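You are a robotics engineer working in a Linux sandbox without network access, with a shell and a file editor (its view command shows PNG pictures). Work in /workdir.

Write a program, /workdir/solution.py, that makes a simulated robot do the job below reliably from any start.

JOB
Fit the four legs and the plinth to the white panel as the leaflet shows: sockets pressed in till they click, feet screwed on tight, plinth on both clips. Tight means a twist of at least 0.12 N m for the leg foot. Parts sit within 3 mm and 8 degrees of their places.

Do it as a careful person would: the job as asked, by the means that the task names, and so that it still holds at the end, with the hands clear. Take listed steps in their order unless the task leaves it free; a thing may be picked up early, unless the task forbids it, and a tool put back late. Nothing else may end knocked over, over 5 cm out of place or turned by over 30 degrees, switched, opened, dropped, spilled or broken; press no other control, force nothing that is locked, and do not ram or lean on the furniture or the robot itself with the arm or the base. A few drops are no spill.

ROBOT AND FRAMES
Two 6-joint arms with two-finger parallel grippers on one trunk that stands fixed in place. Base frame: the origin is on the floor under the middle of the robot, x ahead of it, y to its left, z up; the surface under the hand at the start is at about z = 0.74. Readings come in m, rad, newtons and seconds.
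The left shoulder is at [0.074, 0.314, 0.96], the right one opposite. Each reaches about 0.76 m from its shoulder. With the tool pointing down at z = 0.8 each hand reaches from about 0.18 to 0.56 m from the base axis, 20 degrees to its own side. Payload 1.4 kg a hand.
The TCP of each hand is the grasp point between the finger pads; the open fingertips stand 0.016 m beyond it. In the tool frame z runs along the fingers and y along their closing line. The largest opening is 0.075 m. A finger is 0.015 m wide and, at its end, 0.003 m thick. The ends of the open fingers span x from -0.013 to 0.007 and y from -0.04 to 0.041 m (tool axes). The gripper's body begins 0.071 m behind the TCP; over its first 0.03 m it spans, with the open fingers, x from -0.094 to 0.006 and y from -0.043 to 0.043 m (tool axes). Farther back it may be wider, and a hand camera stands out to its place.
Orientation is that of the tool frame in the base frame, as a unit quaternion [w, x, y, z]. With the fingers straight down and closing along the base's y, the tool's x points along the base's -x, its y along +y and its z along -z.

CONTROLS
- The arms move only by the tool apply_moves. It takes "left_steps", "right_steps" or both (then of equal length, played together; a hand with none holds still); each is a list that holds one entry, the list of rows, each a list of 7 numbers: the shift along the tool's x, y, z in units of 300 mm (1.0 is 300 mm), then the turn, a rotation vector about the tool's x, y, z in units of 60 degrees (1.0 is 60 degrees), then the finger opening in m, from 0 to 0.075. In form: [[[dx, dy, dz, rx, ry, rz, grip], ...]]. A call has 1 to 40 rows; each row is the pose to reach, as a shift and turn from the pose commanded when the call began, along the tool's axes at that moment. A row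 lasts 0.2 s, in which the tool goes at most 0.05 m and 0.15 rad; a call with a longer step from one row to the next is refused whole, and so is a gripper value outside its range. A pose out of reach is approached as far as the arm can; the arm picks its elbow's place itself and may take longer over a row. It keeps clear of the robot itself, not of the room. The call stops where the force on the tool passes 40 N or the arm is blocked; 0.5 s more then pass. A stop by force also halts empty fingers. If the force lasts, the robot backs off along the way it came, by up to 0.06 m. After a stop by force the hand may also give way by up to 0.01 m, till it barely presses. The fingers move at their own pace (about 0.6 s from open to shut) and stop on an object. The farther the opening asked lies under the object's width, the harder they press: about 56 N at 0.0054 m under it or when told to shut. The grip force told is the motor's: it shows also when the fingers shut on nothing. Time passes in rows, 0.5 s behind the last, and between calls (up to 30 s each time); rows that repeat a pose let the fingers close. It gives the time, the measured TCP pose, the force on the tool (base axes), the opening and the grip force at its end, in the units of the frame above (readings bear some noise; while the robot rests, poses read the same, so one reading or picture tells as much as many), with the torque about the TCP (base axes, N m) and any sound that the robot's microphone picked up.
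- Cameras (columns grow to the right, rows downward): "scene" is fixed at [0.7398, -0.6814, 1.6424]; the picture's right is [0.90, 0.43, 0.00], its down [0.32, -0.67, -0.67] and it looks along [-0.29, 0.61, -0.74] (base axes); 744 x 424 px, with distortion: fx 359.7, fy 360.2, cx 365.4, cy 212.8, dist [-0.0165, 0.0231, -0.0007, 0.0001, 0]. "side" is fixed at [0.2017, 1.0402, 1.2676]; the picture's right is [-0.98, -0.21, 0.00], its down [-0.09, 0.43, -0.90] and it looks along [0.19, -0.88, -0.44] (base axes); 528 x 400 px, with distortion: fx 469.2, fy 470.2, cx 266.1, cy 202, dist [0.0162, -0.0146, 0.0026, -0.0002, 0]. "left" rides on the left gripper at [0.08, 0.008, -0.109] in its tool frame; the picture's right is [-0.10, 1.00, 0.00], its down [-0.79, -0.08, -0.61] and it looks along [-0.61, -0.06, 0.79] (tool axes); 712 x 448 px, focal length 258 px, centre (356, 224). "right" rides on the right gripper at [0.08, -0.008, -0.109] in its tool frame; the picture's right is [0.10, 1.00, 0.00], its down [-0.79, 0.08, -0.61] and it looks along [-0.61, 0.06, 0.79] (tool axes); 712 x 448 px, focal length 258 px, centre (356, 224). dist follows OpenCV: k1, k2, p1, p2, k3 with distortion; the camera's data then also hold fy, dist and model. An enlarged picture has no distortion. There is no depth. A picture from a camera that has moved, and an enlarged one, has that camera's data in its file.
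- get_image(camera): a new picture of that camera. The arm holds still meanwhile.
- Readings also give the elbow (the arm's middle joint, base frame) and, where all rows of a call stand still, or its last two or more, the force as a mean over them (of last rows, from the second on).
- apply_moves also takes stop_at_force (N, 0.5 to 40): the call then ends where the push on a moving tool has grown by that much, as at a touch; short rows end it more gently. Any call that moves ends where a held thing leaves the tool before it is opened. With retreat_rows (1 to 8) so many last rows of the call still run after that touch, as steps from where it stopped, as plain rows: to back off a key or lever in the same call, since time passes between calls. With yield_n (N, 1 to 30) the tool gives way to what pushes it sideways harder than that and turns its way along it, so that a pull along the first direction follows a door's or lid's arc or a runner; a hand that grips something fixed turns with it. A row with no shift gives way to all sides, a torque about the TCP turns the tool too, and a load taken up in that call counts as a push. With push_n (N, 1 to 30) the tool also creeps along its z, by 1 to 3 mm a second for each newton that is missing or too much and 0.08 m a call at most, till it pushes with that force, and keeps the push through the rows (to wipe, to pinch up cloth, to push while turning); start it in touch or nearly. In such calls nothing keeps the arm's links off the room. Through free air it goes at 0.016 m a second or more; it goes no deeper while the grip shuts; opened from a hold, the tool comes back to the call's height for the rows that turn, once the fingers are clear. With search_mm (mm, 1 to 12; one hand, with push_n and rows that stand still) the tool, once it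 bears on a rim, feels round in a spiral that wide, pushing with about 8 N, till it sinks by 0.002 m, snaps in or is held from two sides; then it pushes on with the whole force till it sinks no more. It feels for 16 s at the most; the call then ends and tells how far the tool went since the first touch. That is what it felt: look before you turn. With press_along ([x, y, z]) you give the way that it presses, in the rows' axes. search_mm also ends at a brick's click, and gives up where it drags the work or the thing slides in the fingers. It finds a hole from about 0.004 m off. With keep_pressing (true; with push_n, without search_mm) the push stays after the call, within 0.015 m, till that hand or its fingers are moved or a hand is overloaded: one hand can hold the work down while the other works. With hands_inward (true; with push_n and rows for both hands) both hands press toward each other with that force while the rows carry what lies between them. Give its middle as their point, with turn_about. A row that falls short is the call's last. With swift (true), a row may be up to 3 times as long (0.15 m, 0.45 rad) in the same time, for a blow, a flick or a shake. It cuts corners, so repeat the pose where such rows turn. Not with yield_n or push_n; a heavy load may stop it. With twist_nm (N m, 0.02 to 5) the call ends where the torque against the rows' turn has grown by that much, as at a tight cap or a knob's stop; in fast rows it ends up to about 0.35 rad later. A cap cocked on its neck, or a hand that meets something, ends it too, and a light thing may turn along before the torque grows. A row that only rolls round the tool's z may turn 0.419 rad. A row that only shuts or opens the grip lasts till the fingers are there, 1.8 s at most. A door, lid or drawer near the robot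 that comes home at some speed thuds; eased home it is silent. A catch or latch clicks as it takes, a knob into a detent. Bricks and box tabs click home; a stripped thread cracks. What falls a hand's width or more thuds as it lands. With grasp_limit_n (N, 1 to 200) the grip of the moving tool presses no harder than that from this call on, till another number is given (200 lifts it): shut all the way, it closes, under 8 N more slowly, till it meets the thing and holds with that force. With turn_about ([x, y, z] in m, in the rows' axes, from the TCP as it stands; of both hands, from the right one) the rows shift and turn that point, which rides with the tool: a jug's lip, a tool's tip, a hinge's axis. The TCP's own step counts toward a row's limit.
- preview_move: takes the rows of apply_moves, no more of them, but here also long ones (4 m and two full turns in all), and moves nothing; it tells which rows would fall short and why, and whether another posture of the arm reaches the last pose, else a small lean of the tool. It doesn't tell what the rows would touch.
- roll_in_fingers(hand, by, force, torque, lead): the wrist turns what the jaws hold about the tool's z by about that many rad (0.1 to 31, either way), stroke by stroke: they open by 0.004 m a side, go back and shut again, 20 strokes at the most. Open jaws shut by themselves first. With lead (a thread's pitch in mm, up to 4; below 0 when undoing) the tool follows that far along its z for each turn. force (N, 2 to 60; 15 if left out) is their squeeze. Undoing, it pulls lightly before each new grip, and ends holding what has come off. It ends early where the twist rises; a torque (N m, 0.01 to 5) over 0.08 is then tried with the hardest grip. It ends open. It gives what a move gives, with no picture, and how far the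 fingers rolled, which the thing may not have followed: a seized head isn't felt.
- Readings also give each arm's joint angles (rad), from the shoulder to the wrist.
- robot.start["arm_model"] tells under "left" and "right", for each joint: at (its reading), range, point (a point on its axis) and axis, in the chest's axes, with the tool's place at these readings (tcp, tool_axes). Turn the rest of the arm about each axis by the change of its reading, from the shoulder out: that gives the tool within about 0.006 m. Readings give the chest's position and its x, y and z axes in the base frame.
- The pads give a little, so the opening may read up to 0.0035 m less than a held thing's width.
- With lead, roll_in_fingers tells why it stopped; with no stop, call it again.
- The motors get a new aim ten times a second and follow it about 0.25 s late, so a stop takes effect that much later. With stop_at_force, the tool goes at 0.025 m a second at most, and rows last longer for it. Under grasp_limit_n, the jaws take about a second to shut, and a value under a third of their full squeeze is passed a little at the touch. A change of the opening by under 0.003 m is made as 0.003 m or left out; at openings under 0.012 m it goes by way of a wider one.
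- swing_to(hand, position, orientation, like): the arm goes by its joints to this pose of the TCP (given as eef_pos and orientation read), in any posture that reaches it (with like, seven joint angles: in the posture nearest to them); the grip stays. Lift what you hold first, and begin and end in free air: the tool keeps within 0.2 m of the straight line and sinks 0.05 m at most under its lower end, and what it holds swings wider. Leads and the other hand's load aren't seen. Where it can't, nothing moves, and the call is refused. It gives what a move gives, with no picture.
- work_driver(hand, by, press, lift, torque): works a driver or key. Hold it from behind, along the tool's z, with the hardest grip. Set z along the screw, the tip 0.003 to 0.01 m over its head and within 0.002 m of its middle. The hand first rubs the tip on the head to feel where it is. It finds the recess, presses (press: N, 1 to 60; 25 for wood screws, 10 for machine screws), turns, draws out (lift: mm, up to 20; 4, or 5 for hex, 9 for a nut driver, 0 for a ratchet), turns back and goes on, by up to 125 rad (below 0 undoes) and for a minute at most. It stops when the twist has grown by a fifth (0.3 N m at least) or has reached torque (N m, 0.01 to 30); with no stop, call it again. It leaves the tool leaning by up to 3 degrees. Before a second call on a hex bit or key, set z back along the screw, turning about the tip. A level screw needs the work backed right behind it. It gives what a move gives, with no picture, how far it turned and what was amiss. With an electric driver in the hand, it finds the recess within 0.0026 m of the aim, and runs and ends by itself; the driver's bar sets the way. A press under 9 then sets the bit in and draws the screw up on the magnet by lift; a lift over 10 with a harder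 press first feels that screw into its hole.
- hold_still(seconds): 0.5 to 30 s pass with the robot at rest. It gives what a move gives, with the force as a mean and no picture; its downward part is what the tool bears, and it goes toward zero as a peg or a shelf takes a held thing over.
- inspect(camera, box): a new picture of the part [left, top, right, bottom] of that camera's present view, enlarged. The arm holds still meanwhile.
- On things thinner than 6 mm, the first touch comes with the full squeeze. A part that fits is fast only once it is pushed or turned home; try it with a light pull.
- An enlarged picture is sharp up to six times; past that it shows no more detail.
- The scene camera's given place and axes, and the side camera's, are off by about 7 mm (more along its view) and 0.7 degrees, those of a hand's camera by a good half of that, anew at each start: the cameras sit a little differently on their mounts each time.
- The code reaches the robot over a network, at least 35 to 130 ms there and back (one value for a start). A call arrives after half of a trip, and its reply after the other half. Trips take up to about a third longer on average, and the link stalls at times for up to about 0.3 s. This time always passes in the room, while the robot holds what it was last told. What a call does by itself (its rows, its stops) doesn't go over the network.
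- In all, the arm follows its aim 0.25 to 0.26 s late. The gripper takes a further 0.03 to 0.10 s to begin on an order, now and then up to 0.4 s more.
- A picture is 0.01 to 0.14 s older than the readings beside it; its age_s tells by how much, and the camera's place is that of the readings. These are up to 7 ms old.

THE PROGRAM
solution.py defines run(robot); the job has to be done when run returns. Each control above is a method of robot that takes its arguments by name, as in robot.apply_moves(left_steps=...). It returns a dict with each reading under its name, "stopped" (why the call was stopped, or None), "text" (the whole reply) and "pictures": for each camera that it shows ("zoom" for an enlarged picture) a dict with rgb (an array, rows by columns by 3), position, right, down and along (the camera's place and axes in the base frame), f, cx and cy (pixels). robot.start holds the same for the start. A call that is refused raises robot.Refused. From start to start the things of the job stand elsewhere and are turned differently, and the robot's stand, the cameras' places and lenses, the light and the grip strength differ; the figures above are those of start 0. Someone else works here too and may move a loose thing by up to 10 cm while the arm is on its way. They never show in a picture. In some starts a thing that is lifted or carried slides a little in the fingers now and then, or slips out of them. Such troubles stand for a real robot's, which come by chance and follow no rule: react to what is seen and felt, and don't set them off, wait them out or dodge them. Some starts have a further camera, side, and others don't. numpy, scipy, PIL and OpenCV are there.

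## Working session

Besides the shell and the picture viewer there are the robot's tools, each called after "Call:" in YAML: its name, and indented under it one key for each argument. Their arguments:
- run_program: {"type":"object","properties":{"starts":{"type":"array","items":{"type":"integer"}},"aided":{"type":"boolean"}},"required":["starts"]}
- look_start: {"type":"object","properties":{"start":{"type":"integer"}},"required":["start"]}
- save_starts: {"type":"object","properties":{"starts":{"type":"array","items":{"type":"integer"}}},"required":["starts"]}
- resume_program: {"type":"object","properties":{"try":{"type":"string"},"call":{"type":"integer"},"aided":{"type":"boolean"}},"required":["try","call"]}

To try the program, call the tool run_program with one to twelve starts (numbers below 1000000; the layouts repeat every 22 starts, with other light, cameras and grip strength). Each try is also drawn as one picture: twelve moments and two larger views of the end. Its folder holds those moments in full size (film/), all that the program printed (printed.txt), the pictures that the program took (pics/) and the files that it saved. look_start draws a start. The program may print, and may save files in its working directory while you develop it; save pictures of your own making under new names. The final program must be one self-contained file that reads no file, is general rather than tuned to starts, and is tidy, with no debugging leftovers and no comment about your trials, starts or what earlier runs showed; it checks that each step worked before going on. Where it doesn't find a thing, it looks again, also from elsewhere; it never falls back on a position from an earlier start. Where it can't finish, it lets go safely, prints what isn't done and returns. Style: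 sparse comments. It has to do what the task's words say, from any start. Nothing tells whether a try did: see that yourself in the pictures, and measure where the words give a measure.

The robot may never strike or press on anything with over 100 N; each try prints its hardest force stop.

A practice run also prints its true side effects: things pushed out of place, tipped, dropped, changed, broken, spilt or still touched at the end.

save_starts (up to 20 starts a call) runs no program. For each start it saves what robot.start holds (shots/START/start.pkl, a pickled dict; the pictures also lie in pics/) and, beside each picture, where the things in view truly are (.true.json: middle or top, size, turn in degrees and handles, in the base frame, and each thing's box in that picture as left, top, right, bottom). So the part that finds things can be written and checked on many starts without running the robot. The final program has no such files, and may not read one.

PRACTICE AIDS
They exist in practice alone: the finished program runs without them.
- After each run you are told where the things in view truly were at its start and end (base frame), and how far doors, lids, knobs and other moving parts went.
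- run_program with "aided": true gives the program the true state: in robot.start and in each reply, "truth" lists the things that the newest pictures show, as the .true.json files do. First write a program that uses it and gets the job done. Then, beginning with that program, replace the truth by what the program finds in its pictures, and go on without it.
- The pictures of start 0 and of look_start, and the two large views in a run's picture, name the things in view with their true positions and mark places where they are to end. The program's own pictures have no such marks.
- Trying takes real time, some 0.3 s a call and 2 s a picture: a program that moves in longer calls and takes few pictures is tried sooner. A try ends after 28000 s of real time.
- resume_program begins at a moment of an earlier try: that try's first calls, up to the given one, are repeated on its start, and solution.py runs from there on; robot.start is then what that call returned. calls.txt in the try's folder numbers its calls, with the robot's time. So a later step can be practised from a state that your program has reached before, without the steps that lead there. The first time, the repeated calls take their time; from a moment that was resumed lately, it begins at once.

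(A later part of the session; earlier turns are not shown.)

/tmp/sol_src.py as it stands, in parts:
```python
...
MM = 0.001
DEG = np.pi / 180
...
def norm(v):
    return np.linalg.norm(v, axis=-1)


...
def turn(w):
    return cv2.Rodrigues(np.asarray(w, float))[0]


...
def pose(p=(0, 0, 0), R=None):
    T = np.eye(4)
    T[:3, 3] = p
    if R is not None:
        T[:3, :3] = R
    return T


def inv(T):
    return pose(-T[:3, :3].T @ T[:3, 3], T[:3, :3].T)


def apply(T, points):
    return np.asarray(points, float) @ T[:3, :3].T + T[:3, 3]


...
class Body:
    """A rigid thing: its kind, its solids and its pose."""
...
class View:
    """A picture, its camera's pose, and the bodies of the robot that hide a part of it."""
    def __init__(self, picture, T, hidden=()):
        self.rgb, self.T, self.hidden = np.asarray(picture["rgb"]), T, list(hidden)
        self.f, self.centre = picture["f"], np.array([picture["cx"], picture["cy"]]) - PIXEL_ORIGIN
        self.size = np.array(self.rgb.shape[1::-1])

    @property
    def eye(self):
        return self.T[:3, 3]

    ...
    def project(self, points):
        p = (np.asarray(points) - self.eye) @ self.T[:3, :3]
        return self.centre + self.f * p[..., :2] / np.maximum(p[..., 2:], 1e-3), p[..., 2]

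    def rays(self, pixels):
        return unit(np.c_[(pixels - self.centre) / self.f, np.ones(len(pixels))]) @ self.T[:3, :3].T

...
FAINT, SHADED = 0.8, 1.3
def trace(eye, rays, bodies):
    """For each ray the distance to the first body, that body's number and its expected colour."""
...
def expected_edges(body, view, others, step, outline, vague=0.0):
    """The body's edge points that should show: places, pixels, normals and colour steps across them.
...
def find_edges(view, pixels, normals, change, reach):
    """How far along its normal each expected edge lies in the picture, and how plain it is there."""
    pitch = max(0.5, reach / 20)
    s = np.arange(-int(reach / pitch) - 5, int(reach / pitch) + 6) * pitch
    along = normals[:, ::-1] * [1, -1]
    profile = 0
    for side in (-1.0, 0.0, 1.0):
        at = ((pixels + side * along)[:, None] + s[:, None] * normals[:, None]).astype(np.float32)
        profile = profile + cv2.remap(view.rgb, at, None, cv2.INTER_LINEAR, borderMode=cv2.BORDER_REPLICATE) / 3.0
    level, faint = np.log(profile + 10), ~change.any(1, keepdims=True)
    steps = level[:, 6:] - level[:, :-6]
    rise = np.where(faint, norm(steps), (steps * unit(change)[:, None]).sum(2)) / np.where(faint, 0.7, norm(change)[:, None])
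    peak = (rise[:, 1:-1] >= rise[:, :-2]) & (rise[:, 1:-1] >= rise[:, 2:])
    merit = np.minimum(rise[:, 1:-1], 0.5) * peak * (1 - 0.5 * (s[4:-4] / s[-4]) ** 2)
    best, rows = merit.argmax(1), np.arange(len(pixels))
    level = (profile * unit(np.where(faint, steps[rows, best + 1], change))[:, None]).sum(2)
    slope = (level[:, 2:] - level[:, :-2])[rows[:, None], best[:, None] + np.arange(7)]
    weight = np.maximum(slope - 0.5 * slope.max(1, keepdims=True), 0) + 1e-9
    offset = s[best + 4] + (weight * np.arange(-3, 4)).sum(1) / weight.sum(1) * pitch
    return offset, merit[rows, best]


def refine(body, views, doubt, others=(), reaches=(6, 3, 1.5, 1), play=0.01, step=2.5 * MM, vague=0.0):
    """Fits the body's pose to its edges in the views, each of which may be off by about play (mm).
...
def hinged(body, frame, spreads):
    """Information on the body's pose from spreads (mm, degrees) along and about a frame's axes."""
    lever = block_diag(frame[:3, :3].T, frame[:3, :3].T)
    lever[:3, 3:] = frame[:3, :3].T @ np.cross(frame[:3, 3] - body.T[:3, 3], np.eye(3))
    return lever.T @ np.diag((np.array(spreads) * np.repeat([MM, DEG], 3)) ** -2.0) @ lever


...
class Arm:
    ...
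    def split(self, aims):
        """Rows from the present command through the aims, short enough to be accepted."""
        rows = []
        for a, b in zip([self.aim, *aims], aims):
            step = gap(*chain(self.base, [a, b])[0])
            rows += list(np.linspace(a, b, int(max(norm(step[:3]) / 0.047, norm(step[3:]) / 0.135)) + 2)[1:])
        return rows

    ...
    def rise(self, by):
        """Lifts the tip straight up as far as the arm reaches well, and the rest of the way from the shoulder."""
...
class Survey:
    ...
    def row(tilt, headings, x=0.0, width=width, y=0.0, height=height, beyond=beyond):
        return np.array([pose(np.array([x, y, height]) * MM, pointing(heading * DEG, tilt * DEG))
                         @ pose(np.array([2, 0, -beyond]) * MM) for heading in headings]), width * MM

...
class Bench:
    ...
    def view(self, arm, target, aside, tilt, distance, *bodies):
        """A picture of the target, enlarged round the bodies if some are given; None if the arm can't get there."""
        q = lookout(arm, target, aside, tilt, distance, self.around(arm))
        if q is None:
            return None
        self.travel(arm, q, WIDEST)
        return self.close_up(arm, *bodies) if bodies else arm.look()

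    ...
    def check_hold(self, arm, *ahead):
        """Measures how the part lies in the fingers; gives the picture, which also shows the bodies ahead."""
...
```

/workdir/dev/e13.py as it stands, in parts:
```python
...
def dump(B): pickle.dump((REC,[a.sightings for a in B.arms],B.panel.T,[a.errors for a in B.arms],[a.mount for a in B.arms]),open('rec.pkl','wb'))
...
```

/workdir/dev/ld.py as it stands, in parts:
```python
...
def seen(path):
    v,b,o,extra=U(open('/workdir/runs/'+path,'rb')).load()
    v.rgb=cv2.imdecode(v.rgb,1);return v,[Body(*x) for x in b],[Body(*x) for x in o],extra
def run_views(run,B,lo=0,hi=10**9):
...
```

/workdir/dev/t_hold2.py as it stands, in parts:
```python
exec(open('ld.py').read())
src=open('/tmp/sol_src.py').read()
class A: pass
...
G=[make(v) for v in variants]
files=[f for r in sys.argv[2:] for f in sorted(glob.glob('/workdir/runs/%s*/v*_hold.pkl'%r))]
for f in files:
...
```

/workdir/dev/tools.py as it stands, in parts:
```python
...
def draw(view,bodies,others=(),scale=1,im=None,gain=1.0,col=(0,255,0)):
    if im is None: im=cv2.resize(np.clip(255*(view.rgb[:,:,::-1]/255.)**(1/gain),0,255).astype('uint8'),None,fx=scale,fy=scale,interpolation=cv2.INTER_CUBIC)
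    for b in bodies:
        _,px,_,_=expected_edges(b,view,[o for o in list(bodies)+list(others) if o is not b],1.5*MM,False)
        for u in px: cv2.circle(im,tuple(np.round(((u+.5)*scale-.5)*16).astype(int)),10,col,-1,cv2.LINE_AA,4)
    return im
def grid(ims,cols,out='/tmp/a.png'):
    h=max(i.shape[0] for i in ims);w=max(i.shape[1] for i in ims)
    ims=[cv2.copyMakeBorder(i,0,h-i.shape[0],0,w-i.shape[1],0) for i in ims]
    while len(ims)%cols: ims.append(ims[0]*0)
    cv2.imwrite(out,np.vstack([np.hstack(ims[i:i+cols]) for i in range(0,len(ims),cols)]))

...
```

View /tmp/a.png

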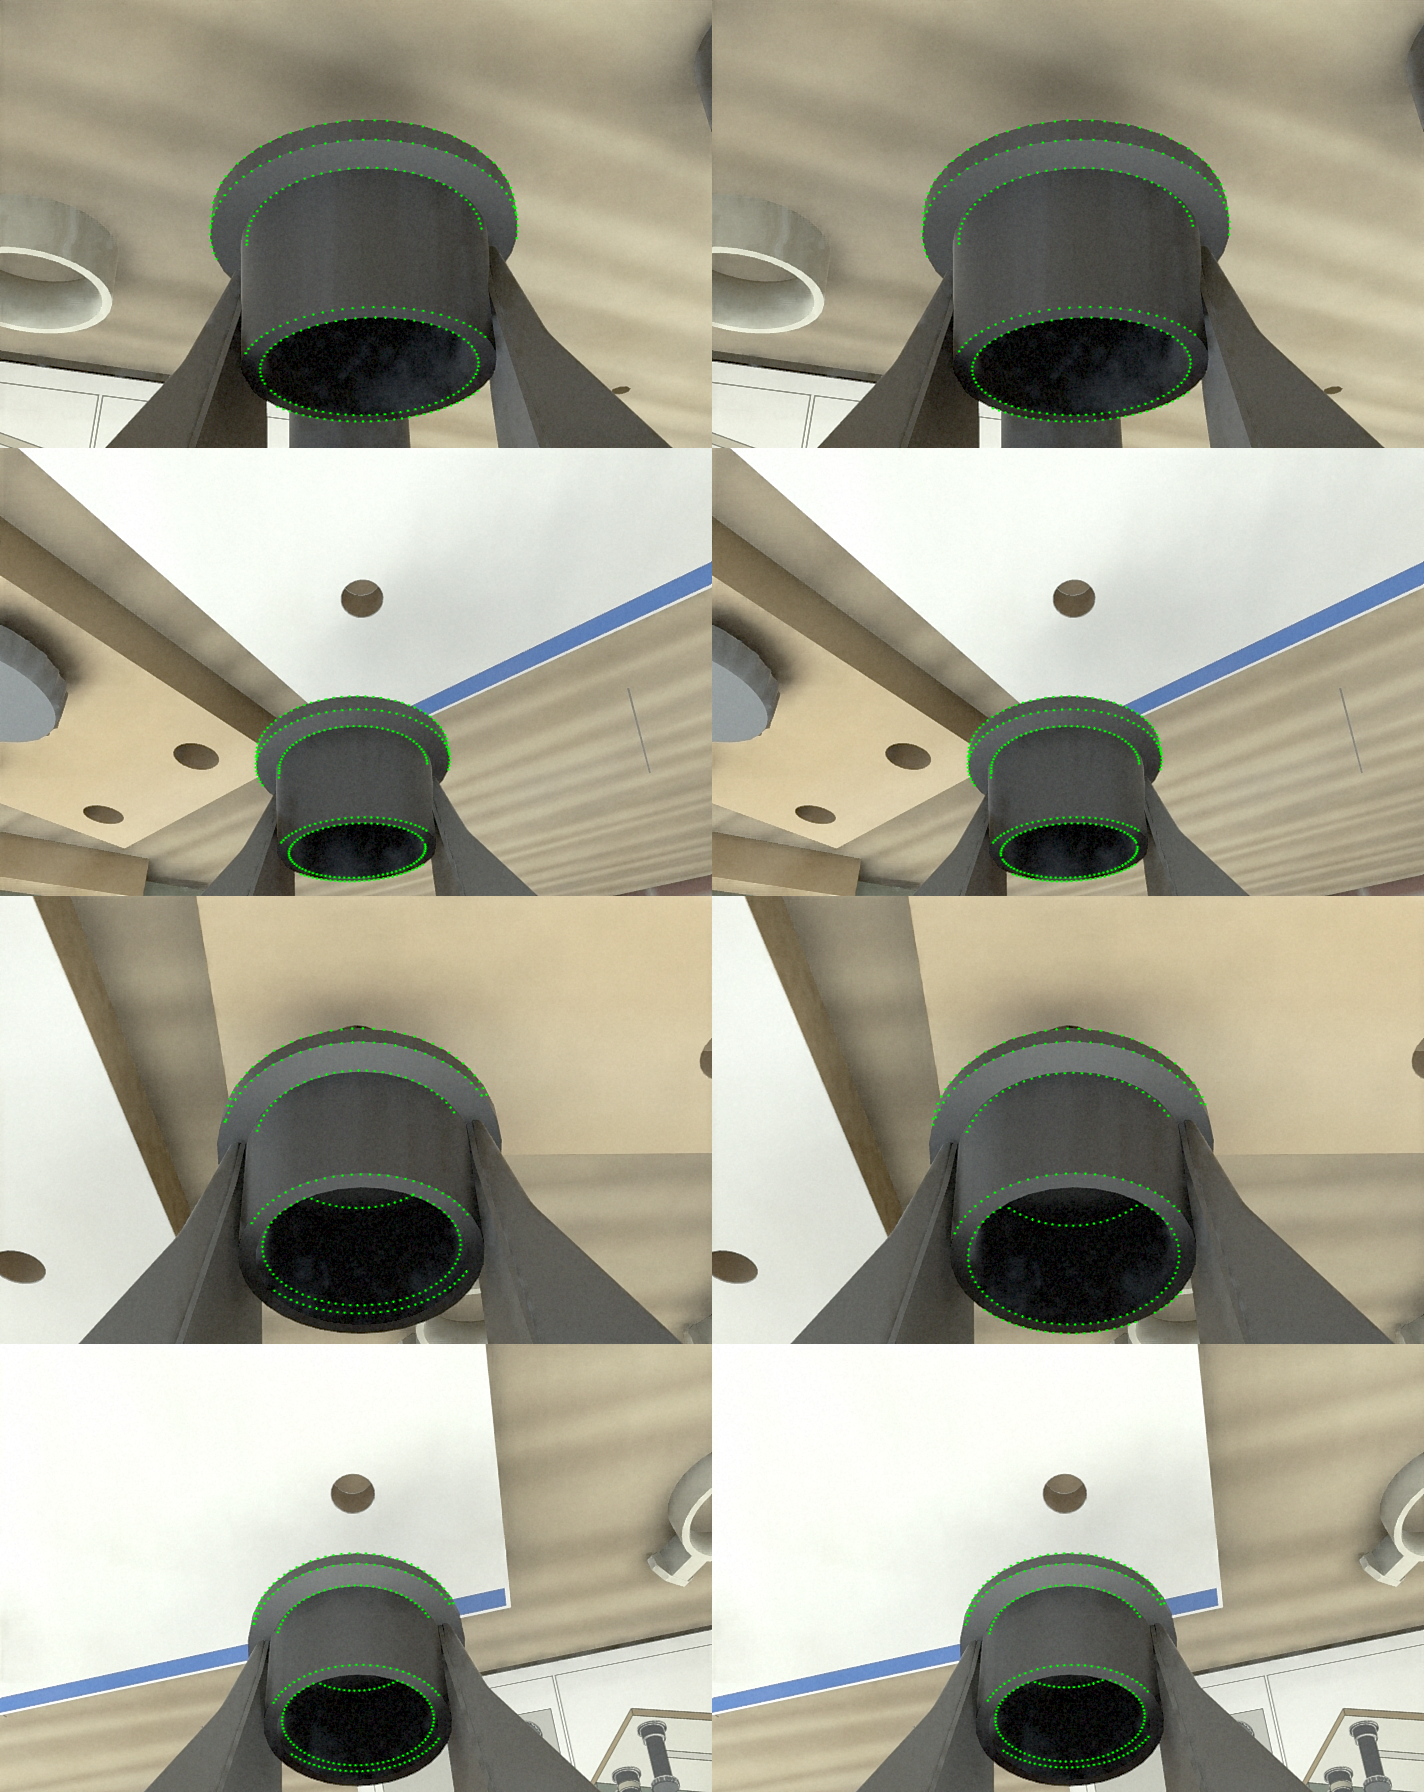

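```bash
cd /workdir/dev; cat > t3.py <<'E'
exec(open('ld.py').read())
for run in sorted(glob.glob('/workdir/runs/05[2-6]*')):
    out={}
    for f in sorted(glob.glob(run+'/v*_hold.pkl'))[::3]:
        v,b,o,(hand,prior)=seen(f[len('/workdir/runs/'):])
        im=v.rgb.astype('float32');sm=cv2.blur(im,(1,3));d=sm[:,3:]-sm[:,:-3];lv=cv2.blur(im.mean(2),(5,5))[:,3:]
        d=norm(d)/3**.5
        side='L' if (inv(hand)@v.T)[1,3]>0 else 'R'
        for lo,hi in ((0,15),(30,60),(150,230)):
            m=(lv>lo)&(lv<hi)
            if m.sum()>500: out.setdefault((side,lo),[]).append(np.median(d[m]))
    print(run[14:],' '.join('%s%d:%.1f'%(*k,np.median(x)) for k,x in sorted(out.items())))
E
python3 t3.py; ls /workdir/runs/05[2-6]*/v*_hold.pkl | wc -l
```

```text
052_start11 L0:0.9 L30:0.9 L150:1.0 R0:0.9 R30:1.0 R150:1.1
052_start3 L0:1.3 L30:1.3 L150:1.4
052_start5 L0:2.2 L30:2.7 L150:2.4 R0:1.0 R30:1.0 R150:1.0
052_start7 L0:1.1 L30:1.4 L150:1.4 R0:0.8 R30:1.1 R150:3.2
053_start11 
053_start5 
053_start7 
054_start11 L0:1.0 L30:0.8 L150:0.8
054_start13 L0:0.8 L30:0.8 L150:0.8
054_start5 L0:2.2 L30:2.6 L150:2.7 R0:0.9 R30:1.0 R150:0.8
055_start15 L0:1.1 L30:1.2 L150:1.4 R0:1.8 R30:1.8 R150:1.7
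055_start16 L0:2.0 L30:2.3 L150:2.3
055_start18 L0:1.3 L30:1.3 L150:1.5 R0:4.3 R30:1.8 R150:1.7
055_start4 L0:1.3 L30:1.4 L150:1.5 R0:1.9 R30:1.4 R150:1.1
056_start12 L0:1.5 L30:1.6 L150:1.6
056_start23 L0:1.3 L30:1.5 L150:1.8 R0:0.7 R30:0.9 R150:0.9
056_start25 L0:1.4 L30:1.5 L150:1.5 R0:4.2 R30:2.5 R150:2.4
056_start31 L0:0.8 L30:0.9 L150:0.8 R0:1.3 R30:1.4 R150:1.6
056_start36 L0:1.9 L30:2.3 L150:2.2 R0:1.1 R30:1.3 R150:1.4
056_start39 L0:1.9 L30:2.2 L150:2.3 R0:2.5 R30:2.3 R150:2.2
440
```

```bash
cd /workdir/dev; python3 - <<'E'
s=open('p3_vision.py').read()
s=s.replace('''        self.size = np.array(self.rgb.shape[1::-1])

''','''        self.size = np.array(self.rgb.shape[1::-1])
        rows = cv2.blur(np.float32(self.rgb), (1, 3))[::5]
        self.grain = np.median(norm(rows[:, 3:] - rows[:, :-3])) + 0.1

''',1)
s=s.replace('''    peak = (rise[:, 1:-1] >= rise[:, :-2]) & (rise[:, 1:-1] >= rise[:, 2:])
    merit = np.minimum(rise[:, 1:-1], 0.5) * peak * (1 - 0.5 * (s[4:-4] / s[-4]) ** 2)
''','''    peak = (rise[:, 1:-1] >= rise[:, :-2]) & (rise[:, 1:-1] >= rise[:, 2:])
    real = np.clip(norm(profile[:, 7:-1] - profile[:, 1:-7]) / view.grain - 2.2, 0, 1)
    merit = np.minimum(rise[:, 1:-1], 0.5) * peak * real * (1 - 0.5 * (s[4:-4] / s[-4]) ** 2)
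''',1)
open('p3_vision.py','w').write(s)
s=open('ld.py').read()
s=s.replace("v.rgb=cv2.imdecode(v.rgb,1);return","v.rgb=cv2.imdecode(v.rgb,1);v.grain=View(dict(rgb=v.rgb,f=1,cx=0,cy=0),v.T).grain;return")
open('ld.py','w').write(s)
E
cat > t_hold3.py <<'E'
exec(open('ld.py').read())
src=open('/tmp/sol_src.py').read()
class A: pass
def make(edit):
    g={};s=src
    for a,b in edit: assert s.count(a)==1,a; s=s.replace(a,b)
    exec(compile(s,'x','exec'),g);g['show']=lambda *a,**k:0;return g
exec(open('variants.py').read())
G=[make(v) for v in variants]
files=[f for r in sys.argv[2:] for f in sorted(glob.glob('/workdir/runs/%s*/v*_hold.pkl'%r))]
res={}
for f in files:
    v,b,o,extra=seen(f[len('/workdir/runs/'):])
    if extra is None: continue
    hand,prior=extra;row=[]
    for g in G:
        class Fake(g['Bench']):
            def __init__(s): pass
            def close_up(s,*a): return v
            def near(s,p): return o
        arm=A();arm.held=part=Body(b[0].kind,prior);arm.T=hand;arm.hold=inv(hand)@prior;arm.width=arm.span=0.04
        out=[];g['log']=lambda *a: out.append(a)
        Fake().check_hold(arm)
        row.append((out[0][1],inv(hand)@part.T))
    res[f[14:]]=(b[0].kind,inv(hand)@prior,row)
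pickle.dump(res,open(sys.argv[1],'wb'))
E
cat > variants.py <<'E'
variants=[[("* peak * real *","* peak *")],[],[("vague=SHADED)","vague=SHADED if part.kind=='clip' else FAINT)")]]
E
(time python3 t_hold3.py /tmp/h1.pkl 052 054 055) > /tmp/o1 2>&1 & (time python3 t_hold3.py /tmp/h2.pkl 056) > /tmp/o2 2>&1; wait; tail -4 /tmp/o1 /tmp/o2
```

```text
tail: option used in invalid context -- 4
```

```bash
cd /workdir/dev; cat /tmp/o1 /tmp/o2 | tail -n 12; cat > t_hold4.py <<'E'
exec(open('ld.py').read())
res={**pickle.load(open('/tmp/h1.pkl','rb')),**pickle.load(open('/tmp/h2.pkl','rb'))}
def dist(kind,A,B):
    end={'socket':0,'tube':0,'foot':0,'clip':0}[kind]
    return norm(A[:3,3]-B[:3,3])*1e3, np.arccos(np.clip(A[:3,2]@B[:3,2],-1,1))/DEG
for kind in ('socket','tube','foot','clip'):
    R=[(f,r) for f,r in res.items() if r[0]==kind]
    print(kind,len(R),'found first',[np.percentile([float(r[2][i][0].split('/')[0]) for f,r in R],[10,50,90]).round(2) for i in range(len(R[0][1][2]))])
    for f,(k,prior,row) in R:
        d=[dist(k,row[0][1],x[1]) for x in row[1:]]
        if max(x[0] for x in d)>1.5 or max(x[1] for x in d)>1.5:
            print('  ',f[:-9],' | '.join('%s %.1fmm %.1fd'%(x[0],*dist(k,prior,x[1])) for x in row))
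E
python3 t_hold4.py
```

```text
real	5m15.388s
user	5m12.599s
sys	0m0.694s

real	3m16.044s
user	3m13.631s
sys	0m0.397s
socket 130 found first [array([0.67, 0.81, 0.9 ]), array([0.62, 0.72, 0.85]), array([0.57, 0.67, 0.73])]
   052_start11/v021 0.68/119 0.77/139 1.7mm 1.5d | 0.67/115 0.76/138 1.7mm 1.5d | 0.65/107 0.65/107 0.7mm 0.0d
   052_start5/v021 0.74/143 0.87/193 0.7mm 0.6d | 0.63/103 0.63/103 0.6mm 0.1d | 0.61/97 0.65/107 2.2mm 0.7d
   054_start11/v020 0.66/102 0.68/107 3.3mm 1.2d | 0.66/101 0.66/102 3.8mm 0.2d | 0.62/90 0.62/90 3.7mm 0.2d
   054_start11/v021 0.69/121 0.77/139 1.9mm 1.5d | 0.68/118 0.76/137 1.9mm 1.5d | 0.65/107 0.66/109 0.3mm 0.0d
   054_start13/v020 0.36/30 0.78/129 4.5mm 1.9d | 0.32/22 0.72/111 4.5mm 1.9d | 0.67/94 0.75/106 5.4mm 2.5d
   054_start5/v023 0.77/152 0.77/152 1.5mm 0.4d | 0.63/100 0.64/102 1.7mm 0.7d | 0.61/93 0.65/109 0.8mm 0.1d
   055_start16/v022 0.80/154 0.82/160 3.9mm 0.7d | 0.79/151 0.79/151 3.5mm 0.7d | 0.73/129 0.73/129 3.9mm 0.7d
   055_start16/v023 0.83/175 0.83/175 1.7mm 0.3d | 0.70/125 0.76/136 2.6mm 1.8d | 0.66/111 0.66/111 1.8mm 0.3d
   055_start18/v021 0.45/46 0.78/132 4.3mm 1.5d | 0.29/19 0.72/115 4.8mm 0.2d | 0.51/57 0.65/93 4.8mm 0.3d
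   055_start18/v025 0.67/101 0.78/128 2.5mm 3.6d | 0.56/73 0.72/101 2.7mm 4.2d | 0.54/66 0.63/77 2.7mm 4.2d
   056_start23/v022 0.81/144 0.82/147 3.1mm 1.4d | 0.65/92 0.66/96 3.3mm 0.6d | 0.60/80 0.61/81 3.5mm 0.7d
   056_start25/v008 0.76/139 0.78/144 3.8mm 1.7d | 0.72/121 0.73/125 3.3mm 0.2d | 0.68/109 0.68/109 3.5mm 0.3d
   056_start25/v014 0.35/31 0.77/138 5.6mm 0.5d | 0.23/12 0.61/83 5.5mm 0.5d | 0.12/3 0.57/73 5.5mm 0.5d
   056_start25/v021 0.77/151 0.77/151 0.6mm 0.1d | 0.72/130 0.76/135 1.9mm 1.7d | 0.69/122 0.70/124 0.6mm 0.1d
   056_start36/v010 0.90/194 0.90/194 3.5mm 0.4d | 0.68/111 0.68/111 3.5mm 0.3d | 0.67/107 0.67/107 3.5mm 0.3d
   056_start36/v024 0.59/81 0.82/125 1.4mm 6.0d | 0.34/28 0.69/67 3.7mm 10.8d | 0.42/41 0.71/110 4.7mm 0.8d
   056_start36/v025 0.64/98 0.83/128 4.5mm 6.5d | 0.54/70 0.68/87 4.2mm 6.1d | 0.50/59 0.68/86 4.3mm 6.2d
   056_start39/v015 0.52/66 0.86/154 5.7mm 4.1d | 0.62/87 0.75/131 4.9mm 0.3d | 0.61/85 0.73/122 4.9mm 0.3d
   056_start39/v016 0.79/160 0.84/172 1.7mm 0.9d | 0.58/86 0.69/96 6.7mm 4.2d | 0.56/79 0.66/89 6.7mm 4.3d
   056_start39/v025 0.79/156 0.83/180 0.5mm 0.1d | 0.68/114 0.68/116 1.2mm 0.6d | 0.66/108 0.66/109 1.2mm 0.6d
tube 134 found first [array([0.81, 0.93, 0.98]), array([0.82, 0.9 , 0.97]), array([0.75, 0.86, 0.94])]
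   052_start11/v038 0.83/149 0.86/156 2.2mm 0.4d | 0.77/126 0.82/140 2.6mm 1.1d | 0.77/123 0.77/123 2.3mm 0.7d
   054_start11/v038 0.70/103 0.86/136 5.0mm 0.9d | 0.62/82 0.84/128 4.9mm 0.9d | 0.76/113 0.76/113 3.9mm 0.5d
   055_start16/v035 0.85/161 0.85/161 0.6mm 0.2d | 0.72/114 0.89/160 1.6mm 2.5d | 0.70/109 0.82/135 1.4mm 2.2d
foot 95 found first [array([0.72, 0.93, 0.97]), array([0.69, 0.9 , 0.96]), array([0.55, 0.72, 0.8 ])]
   052_start11/v078 0.56/47 0.61/56 2.9mm 1.2d | 0.51/40 0.56/48 2.9mm 1.2d | 0.47/34 0.49/35 4.5mm 1.3d
   052_start11/v096 0.33/14 0.67/34 17.4mm 21.2d | 0.29/10 0.64/32 17.3mm 21.3d | 0.21/6 0.54/24 23.1mm 19.6d
   052_start11/v097 0.37/18 0.73/43 19.2mm 20.7d | 0.34/15 0.65/34 18.8mm 20.8d | 0.20/5 0.00/20 0.0mm 0.0d
   052_start5/v095 0.75/82 0.75/82 1.8mm 0.1d | 0.72/75 0.72/75 1.8mm 0.1d | 0.50/34 0.58/43 2.8mm 1.3d
   052_start7/v082 0.20/4 0.63/29 10.0mm 9.6d | 0.28/8 0.61/30 7.9mm 13.2d | 0.26/7 0.59/36 5.6mm 0.2d
   055_start4/v086 0.34/12 0.83/61 6.6mm 1.1d | 0.24/6 0.58/28 10.0mm 14.2d | 0.11/1 0.77/53 6.6mm 1.1d
clip 81 found first [array([0.73, 0.86, 0.93]), array([0.72, 0.85, 0.93]), array([0.72, 0.85, 0.93])]
   055_start16/v053 0.59/64 0.61/64 2.3mm 0.7d | 0.61/68 0.61/68 0.6mm 0.2d | 0.61/68 0.61/68 0.6mm 0.2d
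   056_start39/v061 0.73/93 0.73/94 1.0mm 0.2d | 0.68/78 0.70/81 2.5mm 0.4d | 0.68/78 0.70/81 2.5mm 0.4d
```

```bash
cd /workdir/dev; cat > t_hold5.py <<'E'
exec(open('ld.py').read())
res={**pickle.load(open('/tmp/h1.pkl','rb')),**pickle.load(open('/tmp/h2.pkl','rb'))}
ims=[]
for n in sys.argv[1:]:
    f=n+'_hold.pkl';v,b,o,(hand,prior)=seen(f);k,_,row=res[f]
    px=v.project(apply(hand@row[0][1],b[0].points))[0];c=(px.min(0)+px.max(0))/2;h=(px.max(0)-px.min(0)).max()*.62
    for x in row:
        im=draw(v,[Body(k,hand@x[1])],o,gain=1.7);s=330/2/h
        im=cv2.warpAffine(im,np.array([[s,0,165-s*c[0]],[0,s,165-s*c[1]]]),(330,330));cv2.putText(im,n[2:]+' '+x[0].split()[1],(2,12),0,.45,(0,0,255),1);ims.append(im)
grid(ims,6)
E
python3 t_hold5.py 052_start11/v021 055_start18/v025 056_start36/v024 056_start36/v025 055_start16/v035 052_start11/v096 052_start11/v097 052_start7/v082 055_start4/v086 056_start39/v016
```

```text
(no output)
```

View /tmp/a.png

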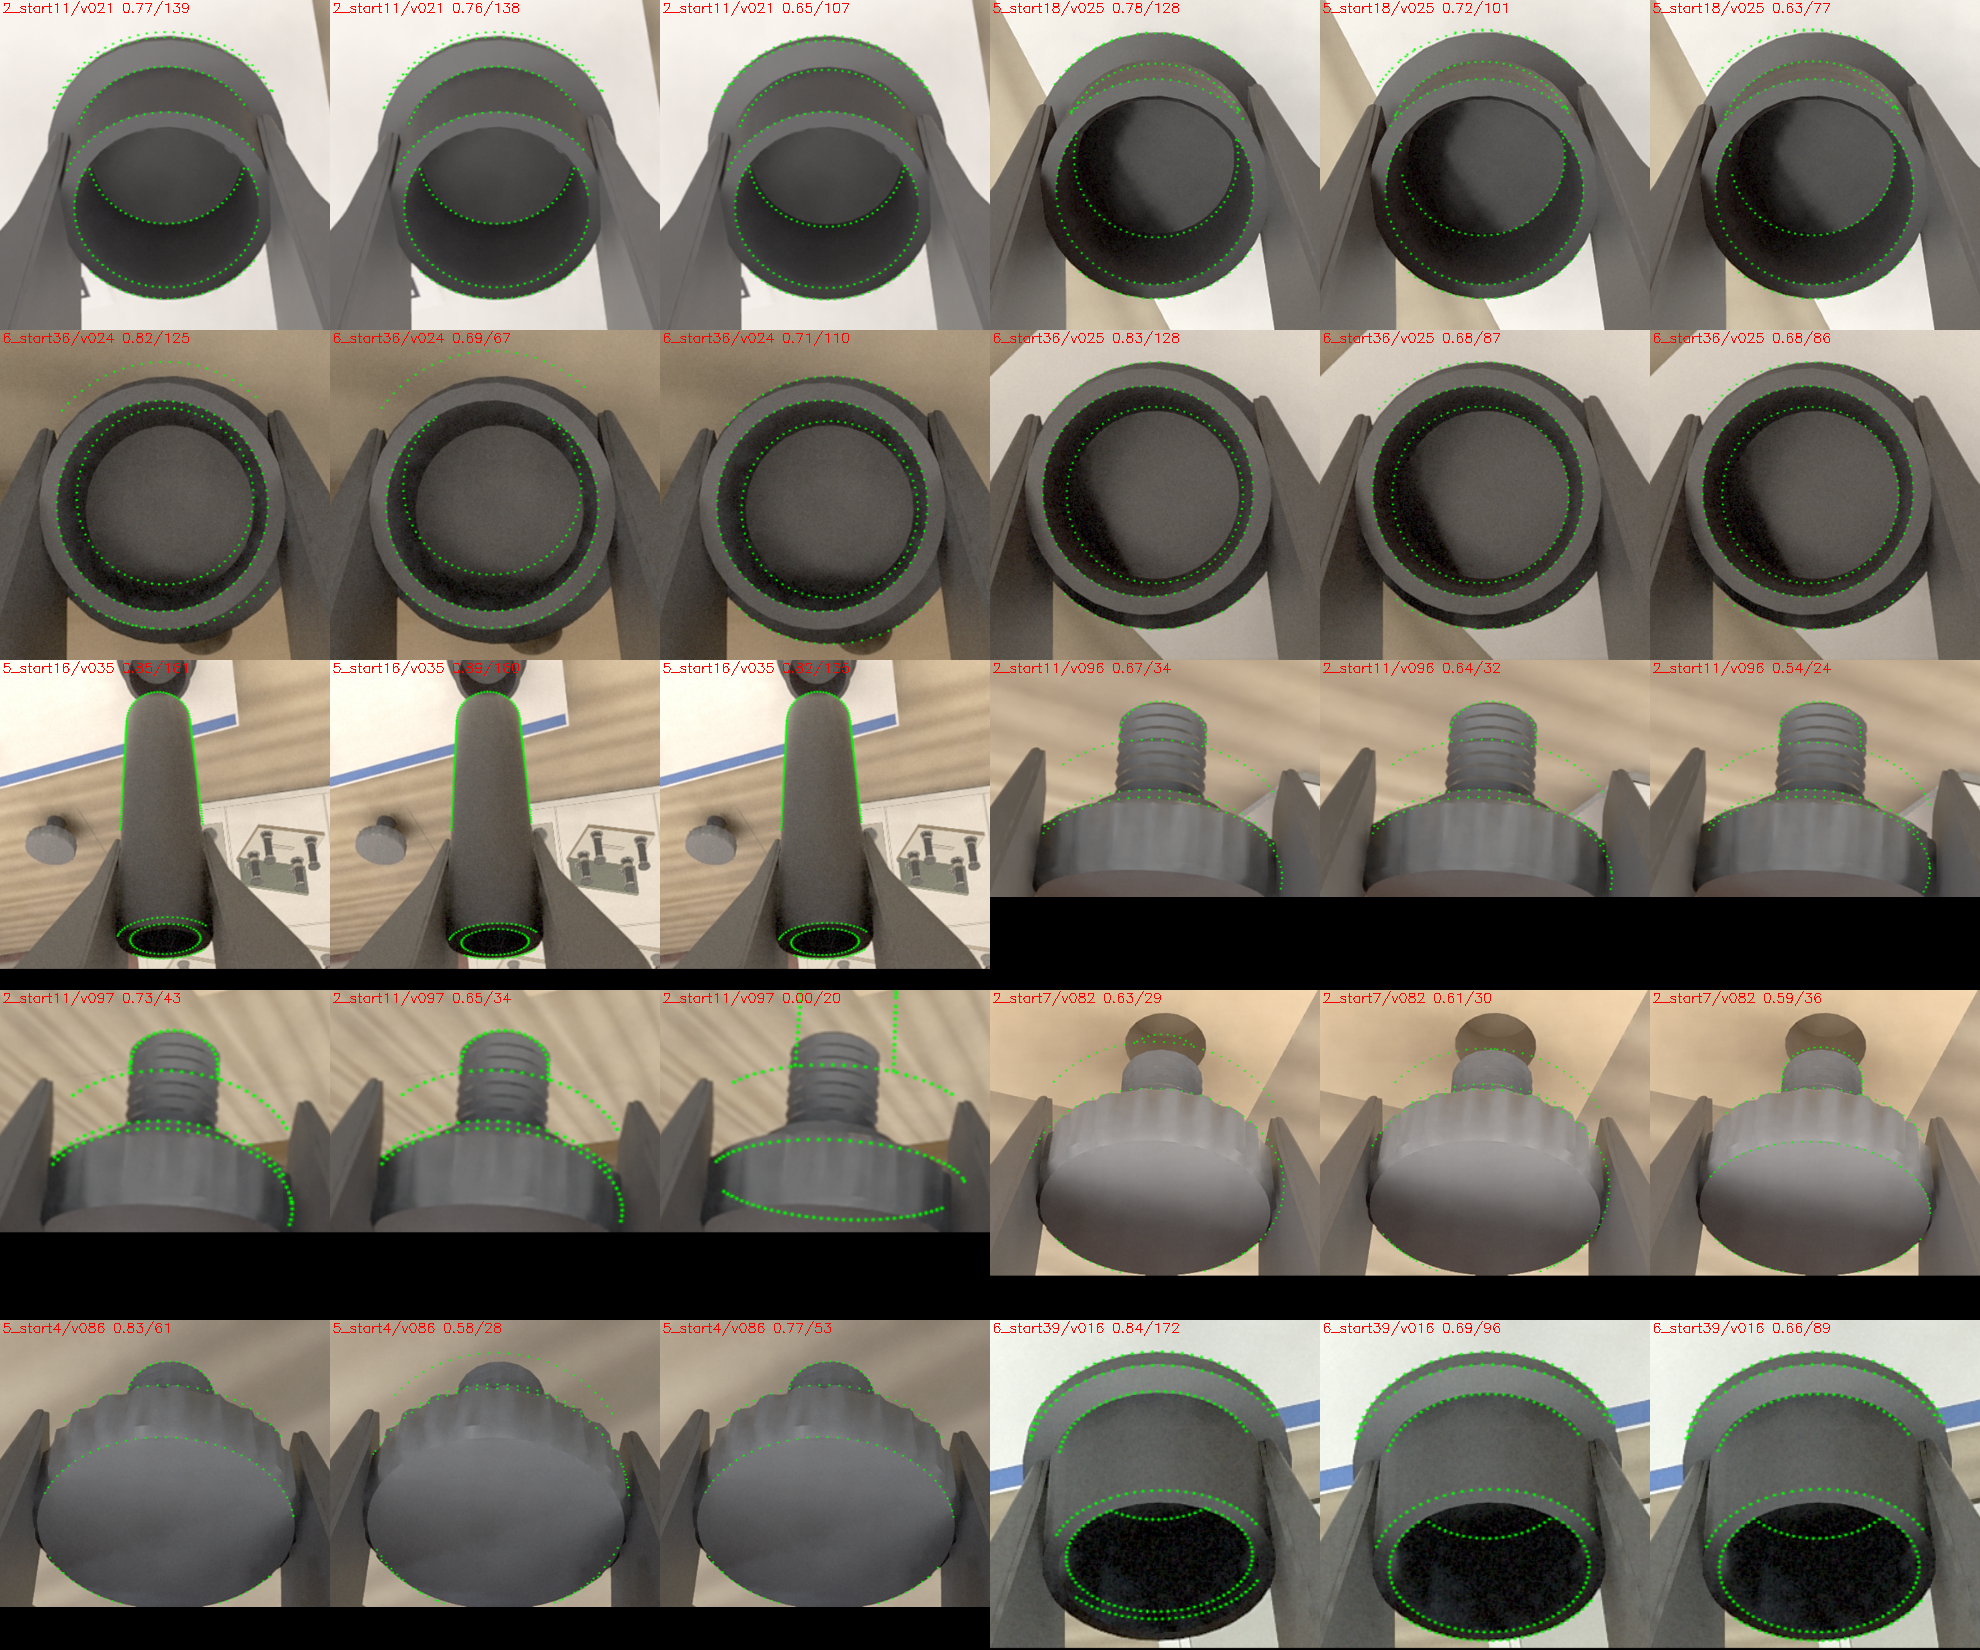

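```bash
cd /workdir/dev; cat > t_cand.py <<'E'
exec(open('ld.py').read())
files=[f for r in ('052','054','055','056') for f in sorted(glob.glob('/workdir/runs/%s*/v*_hold.pkl'%r))][int(sys.argv[1])::2]
res={}
for f in files:
    v,b,o,extra=seen(f[len('/workdir/runs/'):])
    if extra is None: continue
    hand,prior=extra
    part=Body(b[0].kind,prior);rng=np.random.default_rng(1);c=[]
    vague=SHADED if part.kind=='clip' else FAINT
    rough, fine = ([6, 2, 6, 2, 10, 3], (6, 3)), ([3, 1, 3, 2, 4, 3], (2, 1, 0.6, 0.5))
    for i in range(50):
        x,z,a,r,w=rng.normal(size=5)*[4*MM,4*MM,6*DEG*(i%2),2*DEG*(i%2),3*DEG*(i%2)]*(i>0)
        part.T=hand@pose([x,0,z],turn([r,a,w]))@inv(hand)@prior
        for sp,re in (rough,fine)[i%3==2:]: found,count,_=refine(part,[v],hinged(part,hand,sp),o,re,step=1.5*MM,vague=vague)
        c.append((found,count,part.T))
    res[f[14:]]=(part.kind,hand,prior,c)
pickle.dump(res,open('/tmp/cand%s.pkl'%sys.argv[1],'wb'))
E
export OMP_NUM_THREADS=1 OPENBLAS_NUM_THREADS=1; time (python3 t_cand.py 0 & python3 t_cand.py 1; wait)
```

```text
real	5m25.701s
user	10m39.263s
sys	0m1.147s
```

```bash
ls -la /tmp/cand*.pkl; cd /workdir/dev; grep -n "grain" p*.py; grep -n "expected_edges\|find_edges" p*.py h.py tools.py | cut -c1-160
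```

```text
-rw-r--r-- 1 agent agent 2101270 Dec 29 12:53 /tmp/cand0.pkl
-rw-r--r-- 1 agent agent 2101270 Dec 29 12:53 /tmp/cand1.pkl
p3_vision.py:12:        self.grain = np.median(norm(rows[:, 3:] - rows[:, :-3])) + 0.1
p3_vision.py:125:    real = np.clip(norm(profile[:, 7:-1] - profile[:, 1:-7]) / view.grain - 2.2, 0, 1)
p3_vision.py:85:def expected_edges(body, view, others, step, outline, vague=0.0):
p3_vision.py:112:def find_edges(view, pixels, normals, change, reach):
p3_vision.py:150:            points, pixels, normals, change = expected_edges(body, view, others, step, reach > 4, vague)
p3_vision.py:154:                miss, merit = find_edges(view, pixels, normals, change, max(2.0, reach * MM * np.median(scale)))
h.py:38:        for u in expected_edges(b,view,[o for o in list(bodies)+list(others) if o is not b],2*MM,False,0.8*(b.kind=='clip'))[1]: cv2.circle(im,tuple(np.
tools.py:13:        _,px,_,_=expected_edges(b,view,[o for o in list(bodies)+list(others) if o is not b],1.5*MM,False)
```

```bash
cd /workdir/dev; cat > t_feat.py <<'E'
exec(open('ld.py').read())
res=pickle.load(open('/tmp/cand%s.pkl'%sys.argv[1],'rb'));out={}
for f,(kind,hand,prior,c) in res.items():
    v,b,o,_=seen(f);keep=[]
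    vague=SHADED if kind=='clip' else FAINT
    for found,count,T in sorted(c,key=lambda r:-r[0]*r[1]):
        H=inv(hand)@T
        if any(norm(H[:3,3]-k['H'][:3,3])<.0007 and norm(H[:3,2]-k['H'][:3,2])<.012 for k in keep) or len(keep)>=14: continue
        part=Body(kind,T);p,px,n,ch=expected_edges(part,v,o,1.5*MM,False,vague)
        if not len(p): continue
        scale=v.f/v.project(p)[1];a=n*(0.12*MM*scale)[:,None]
        own=trace(v.eye,v.rays(np.vstack([px-a,px+a])),[part]+o+v.hidden)[1].reshape(2,-1)
        miss,merit=find_edges(v,px,n,ch,max(2.,.5*MM*np.median(scale)))
        keep.append(dict(H=H,found=found,count=count,miss=miss/(0.3+0.12*MM*scale),merit=merit,outline=(own!=0).any(0),change=norm(ch)))
    out[f]=(kind,hand,inv(hand)@prior,keep)
pickle.dump(out,open('/tmp/feat%s.pkl'%sys.argv[1],'wb'))
E
export OMP_NUM_THREADS=1 OPENBLAS_NUM_THREADS=1; time (python3 t_feat.py 0 & python3 t_feat.py 1; wait)
cat > t_score.py <<'E'
exec(open('ld.py').read())
F={**pickle.load(open('/tmp/feat0.pkl','rb')),**pickle.load(open('/tmp/feat1.pkl','rb'))}
names=sorted(F)
def dist(A,B): return norm(A[:3,3]-B[:3,3])*1e3, np.arccos(np.clip(A[:3,2]@B[:3,2],-1,1))/DEG
def old(k): return k['found']*k['count']
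def mk(po,pi,sat,wo=1):
    def s(k):
        hit=np.minimum(k['merit']/sat,1)*np.clip(2-abs(k['miss'])/1.5,0,1)
        return (np.where(k['outline'],wo,1)*hit-(1-hit)*np.where(k['outline'],po,pi)).sum()
    return s
# pairs: consecutive hold pictures of the same kind, the second with the first's result as prior
pairs=[(a,b) for a,b in zip(names,names[1:]) if a[:-13]==b[:-13] and int(b[-12:-9])==int(a[-12:-9])+1 and F[a][0]==F[b][0]]
def evaluate(score,verbose=False):
    best={f:max(F[f][3],key=score)['H'] for f in names if F[f][3]}
    row=[]
    for kind in ('socket','tube','foot','clip'):
        d=np.array([dist(best[a],best[b]) for a,b in pairs if F[a][0]==kind]);t=np.array([dist(F[a][2],best[a])[1] for a,b in pairs if F[a][0]==kind])
        row.append('%s n%d bad %d med %.2f/%.2f tilt>2:%d'%(kind,len(d),((d[:,0]>2)|(d[:,1]>2)).sum(),*np.median(d,0),(t>2).sum()))
        if verbose:
            for a,b in pairs:
                if F[a][0]==kind and (max(dist(best[a],best[b]))>2 or dist(F[a][2],best[a])[1]>2): print('  ',kind,a[:-9],'pair %.1f %.1f'%dist(best[a],best[b]),'first %.1f %.1f'%dist(F[a][2],best[a]))
    return ' | '.join(row),best
if __name__=='__main__':
    print('old',evaluate(old)[0])
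    for p in [(0,0,.2),(1,0,.2),(1,.3,.2),(2,.3,.2),(1,.3,.4),(2,.3,.4),(1,0,.4,2),(2,0,.4,2),(3,0,.3,1),(1,0,.3,3),(1,1,.3,1)]: print(p,evaluate(mk(*p))[0])
E
python3 t_score.py
```

```text
old socket n64 bad 9 med 0.63/0.16 tilt>2:1 | tube n65 bad 4 med 0.77/0.32 tilt>2:1 | foot n46 bad 3 med 0.80/0.37 tilt>2:4 | clip n39 bad 0 med 0.57/0.14 tilt>2:0
(0, 0, 0.2) socket n64 bad 9 med 0.65/0.16 tilt>2:1 | tube n65 bad 6 med 0.76/0.32 tilt>2:1 | foot n46 bad 3 med 0.79/0.37 tilt>2:4 | clip n39 bad 0 med 0.55/0.12 tilt>2:0
(1, 0, 0.2) socket n64 bad 8 med 0.59/0.15 tilt>2:0 | tube n65 bad 5 med 0.77/0.32 tilt>2:1 | foot n46 bad 3 med 0.76/0.36 tilt>2:4 | clip n39 bad 0 med 0.57/0.13 tilt>2:0
(1, 0.3, 0.2) socket n64 bad 8 med 0.61/0.15 tilt>2:1 | tube n65 bad 5 med 0.80/0.33 tilt>2:1 | foot n46 bad 3 med 0.79/0.37 tilt>2:4 | clip n39 bad 0 med 0.57/0.12 tilt>2:0
(2, 0.3, 0.2) socket n64 bad 7 med 0.59/0.14 tilt>2:0 | tube n65 bad 5 med 0.77/0.33 tilt>2:1 | foot n46 bad 3 med 0.76/0.36 tilt>2:4 | clip n39 bad 0 med 0.57/0.12 tilt>2:0
(1, 0.3, 0.4) socket n64 bad 8 med 0.60/0.15 tilt>2:1 | tube n65 bad 5 med 0.80/0.33 tilt>2:0 | foot n46 bad 3 med 0.80/0.37 tilt>2:4 | clip n39 bad 0 med 0.57/0.12 tilt>2:0
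(2, 0.3, 0.4) socket n64 bad 7 med 0.59/0.13 tilt>2:0 | tube n65 bad 5 med 0.77/0.32 tilt>2:0 | foot n46 bad 3 med 0.80/0.36 tilt>2:4 | clip n39 bad 0 med 0.57/0.12 tilt>2:0
(1, 0, 0.4, 2) socket n64 bad 7 med 0.59/0.13 tilt>2:0 | tube n65 bad 5 med 0.77/0.32 tilt>2:0 | foot n46 bad 3 med 0.79/0.37 tilt>2:4 | clip n39 bad 1 med 0.55/0.13 tilt>2:0
(2, 0, 0.4, 2) socket n64 bad 7 med 0.57/0.13 tilt>2:0 | tube n65 bad 5 med 0.80/0.33 tilt>2:0 | foot n46 bad 3 med 0.76/0.36 tilt>2:4 | clip n39 bad 1 med 0.57/0.13 tilt>2:0
(3, 0, 0.3, 1) socket n64 bad 7 med 0.59/0.13 tilt>2:0 | tube n65 bad 5 med 0.77/0.32 tilt>2:2 | foot n46 bad 4 med 0.79/0.37 tilt>2:4 | clip n39 bad 0 med 0.57/0.13 tilt>2:0
(1, 0, 0.3, 3) socket n64 bad 7 med 0.57/0.13 tilt>2:0 | tube n65 bad 5 med 0.80/0.33 tilt>2:1 | foot n46 bad 3 med 0.76/0.36 tilt>2:4 | clip n39 bad 1 med 0.55/0.13 tilt>2:0
(1, 1, 0.3, 1) socket n64 bad 9 med 0.65/0.16 tilt>2:1 | tube n65 bad 6 med 0.80/0.32 tilt>2:2 | foot n46 bad 3 med 0.79/0.37 tilt>2:4 | clip n39 bad 0 med 0.57/0.13 tilt>2:0
real	0m21.395s
user	0m38.916s
sys	0m1.411s
```

```bash
cd /workdir/dev; cat > t4.py <<'E'
__name__='x';exec(open('t_score.py').read())
r,best=evaluate(mk(2,.3,.4),True)
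ims=[]
sel=[(a,b) for a,b in pairs if max(dist(best[a],best[b]))>2.6 or dist(F[a][2],best[a])[1]>2]
for ab in sel[:15]:
  for f in ab:
    v,b,o,(hand,prior)=seen(f);k=F[f][0]
    px=v.project(apply(hand@best[f],b[0].points))[0];c=(px.min(0)+px.max(0))/2;h=(px.max(0)-px.min(0)).max()*.62
    im=draw(v,[Body(k,hand@best[f])],o,gain=1.7);s=330/2/h
    im=cv2.warpAffine(im,np.array([[s,0,165-s*c[0]],[0,s,165-s*c[1]]]),(330,330));cv2.putText(im,f[2:-9],(2,12),0,.45,(0,0,255),1);ims.append(im)
grid(ims,6)
E
python3 t4.py
```

```text
   socket 052_start7/v008 pair 2.9 0.4 first 3.0 0.4
   socket 052_start7/v020 pair 2.3 0.2 first 1.3 0.5
   socket 054_start13/v014 pair 4.2 0.5 first 3.2 0.5
   socket 055_start18/v021 pair 1.6 2.1 first 4.9 0.4
   socket 055_start4/v015 pair 4.7 1.6 first 1.4 0.7
   socket 056_start25/v002 pair 2.9 1.3 first 1.9 0.4
   socket 056_start39/v002 pair 3.0 3.2 first 2.5 0.5
   tube 052_start5/v026 pair 2.6 1.1 first 4.4 1.7
   tube 054_start5/v028 pair 2.8 3.0 first 3.4 0.6
   tube 055_start18/v030 pair 3.0 1.9 first 5.7 1.2
   tube 056_start23/v028 pair 2.5 0.6 first 4.4 2.0
   tube 056_start36/v030 pair 2.8 2.9 first 5.1 1.9
   foot 052_start11/v078 pair 0.7 0.1 first 4.0 3.5
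   foot 052_start11/v096 pair 1.1 0.9 first 15.5 2.5
   foot 052_start5/v094 pair 2.7 0.7 first 9.3 0.9
   foot 055_start4/v092 pair 2.3 1.1 first 3.7 1.3
   foot 056_start23/v082 pair 1.1 0.5 first 3.0 2.4
   foot 056_start39/v084 pair 2.2 0.2 first 5.0 2.4
```

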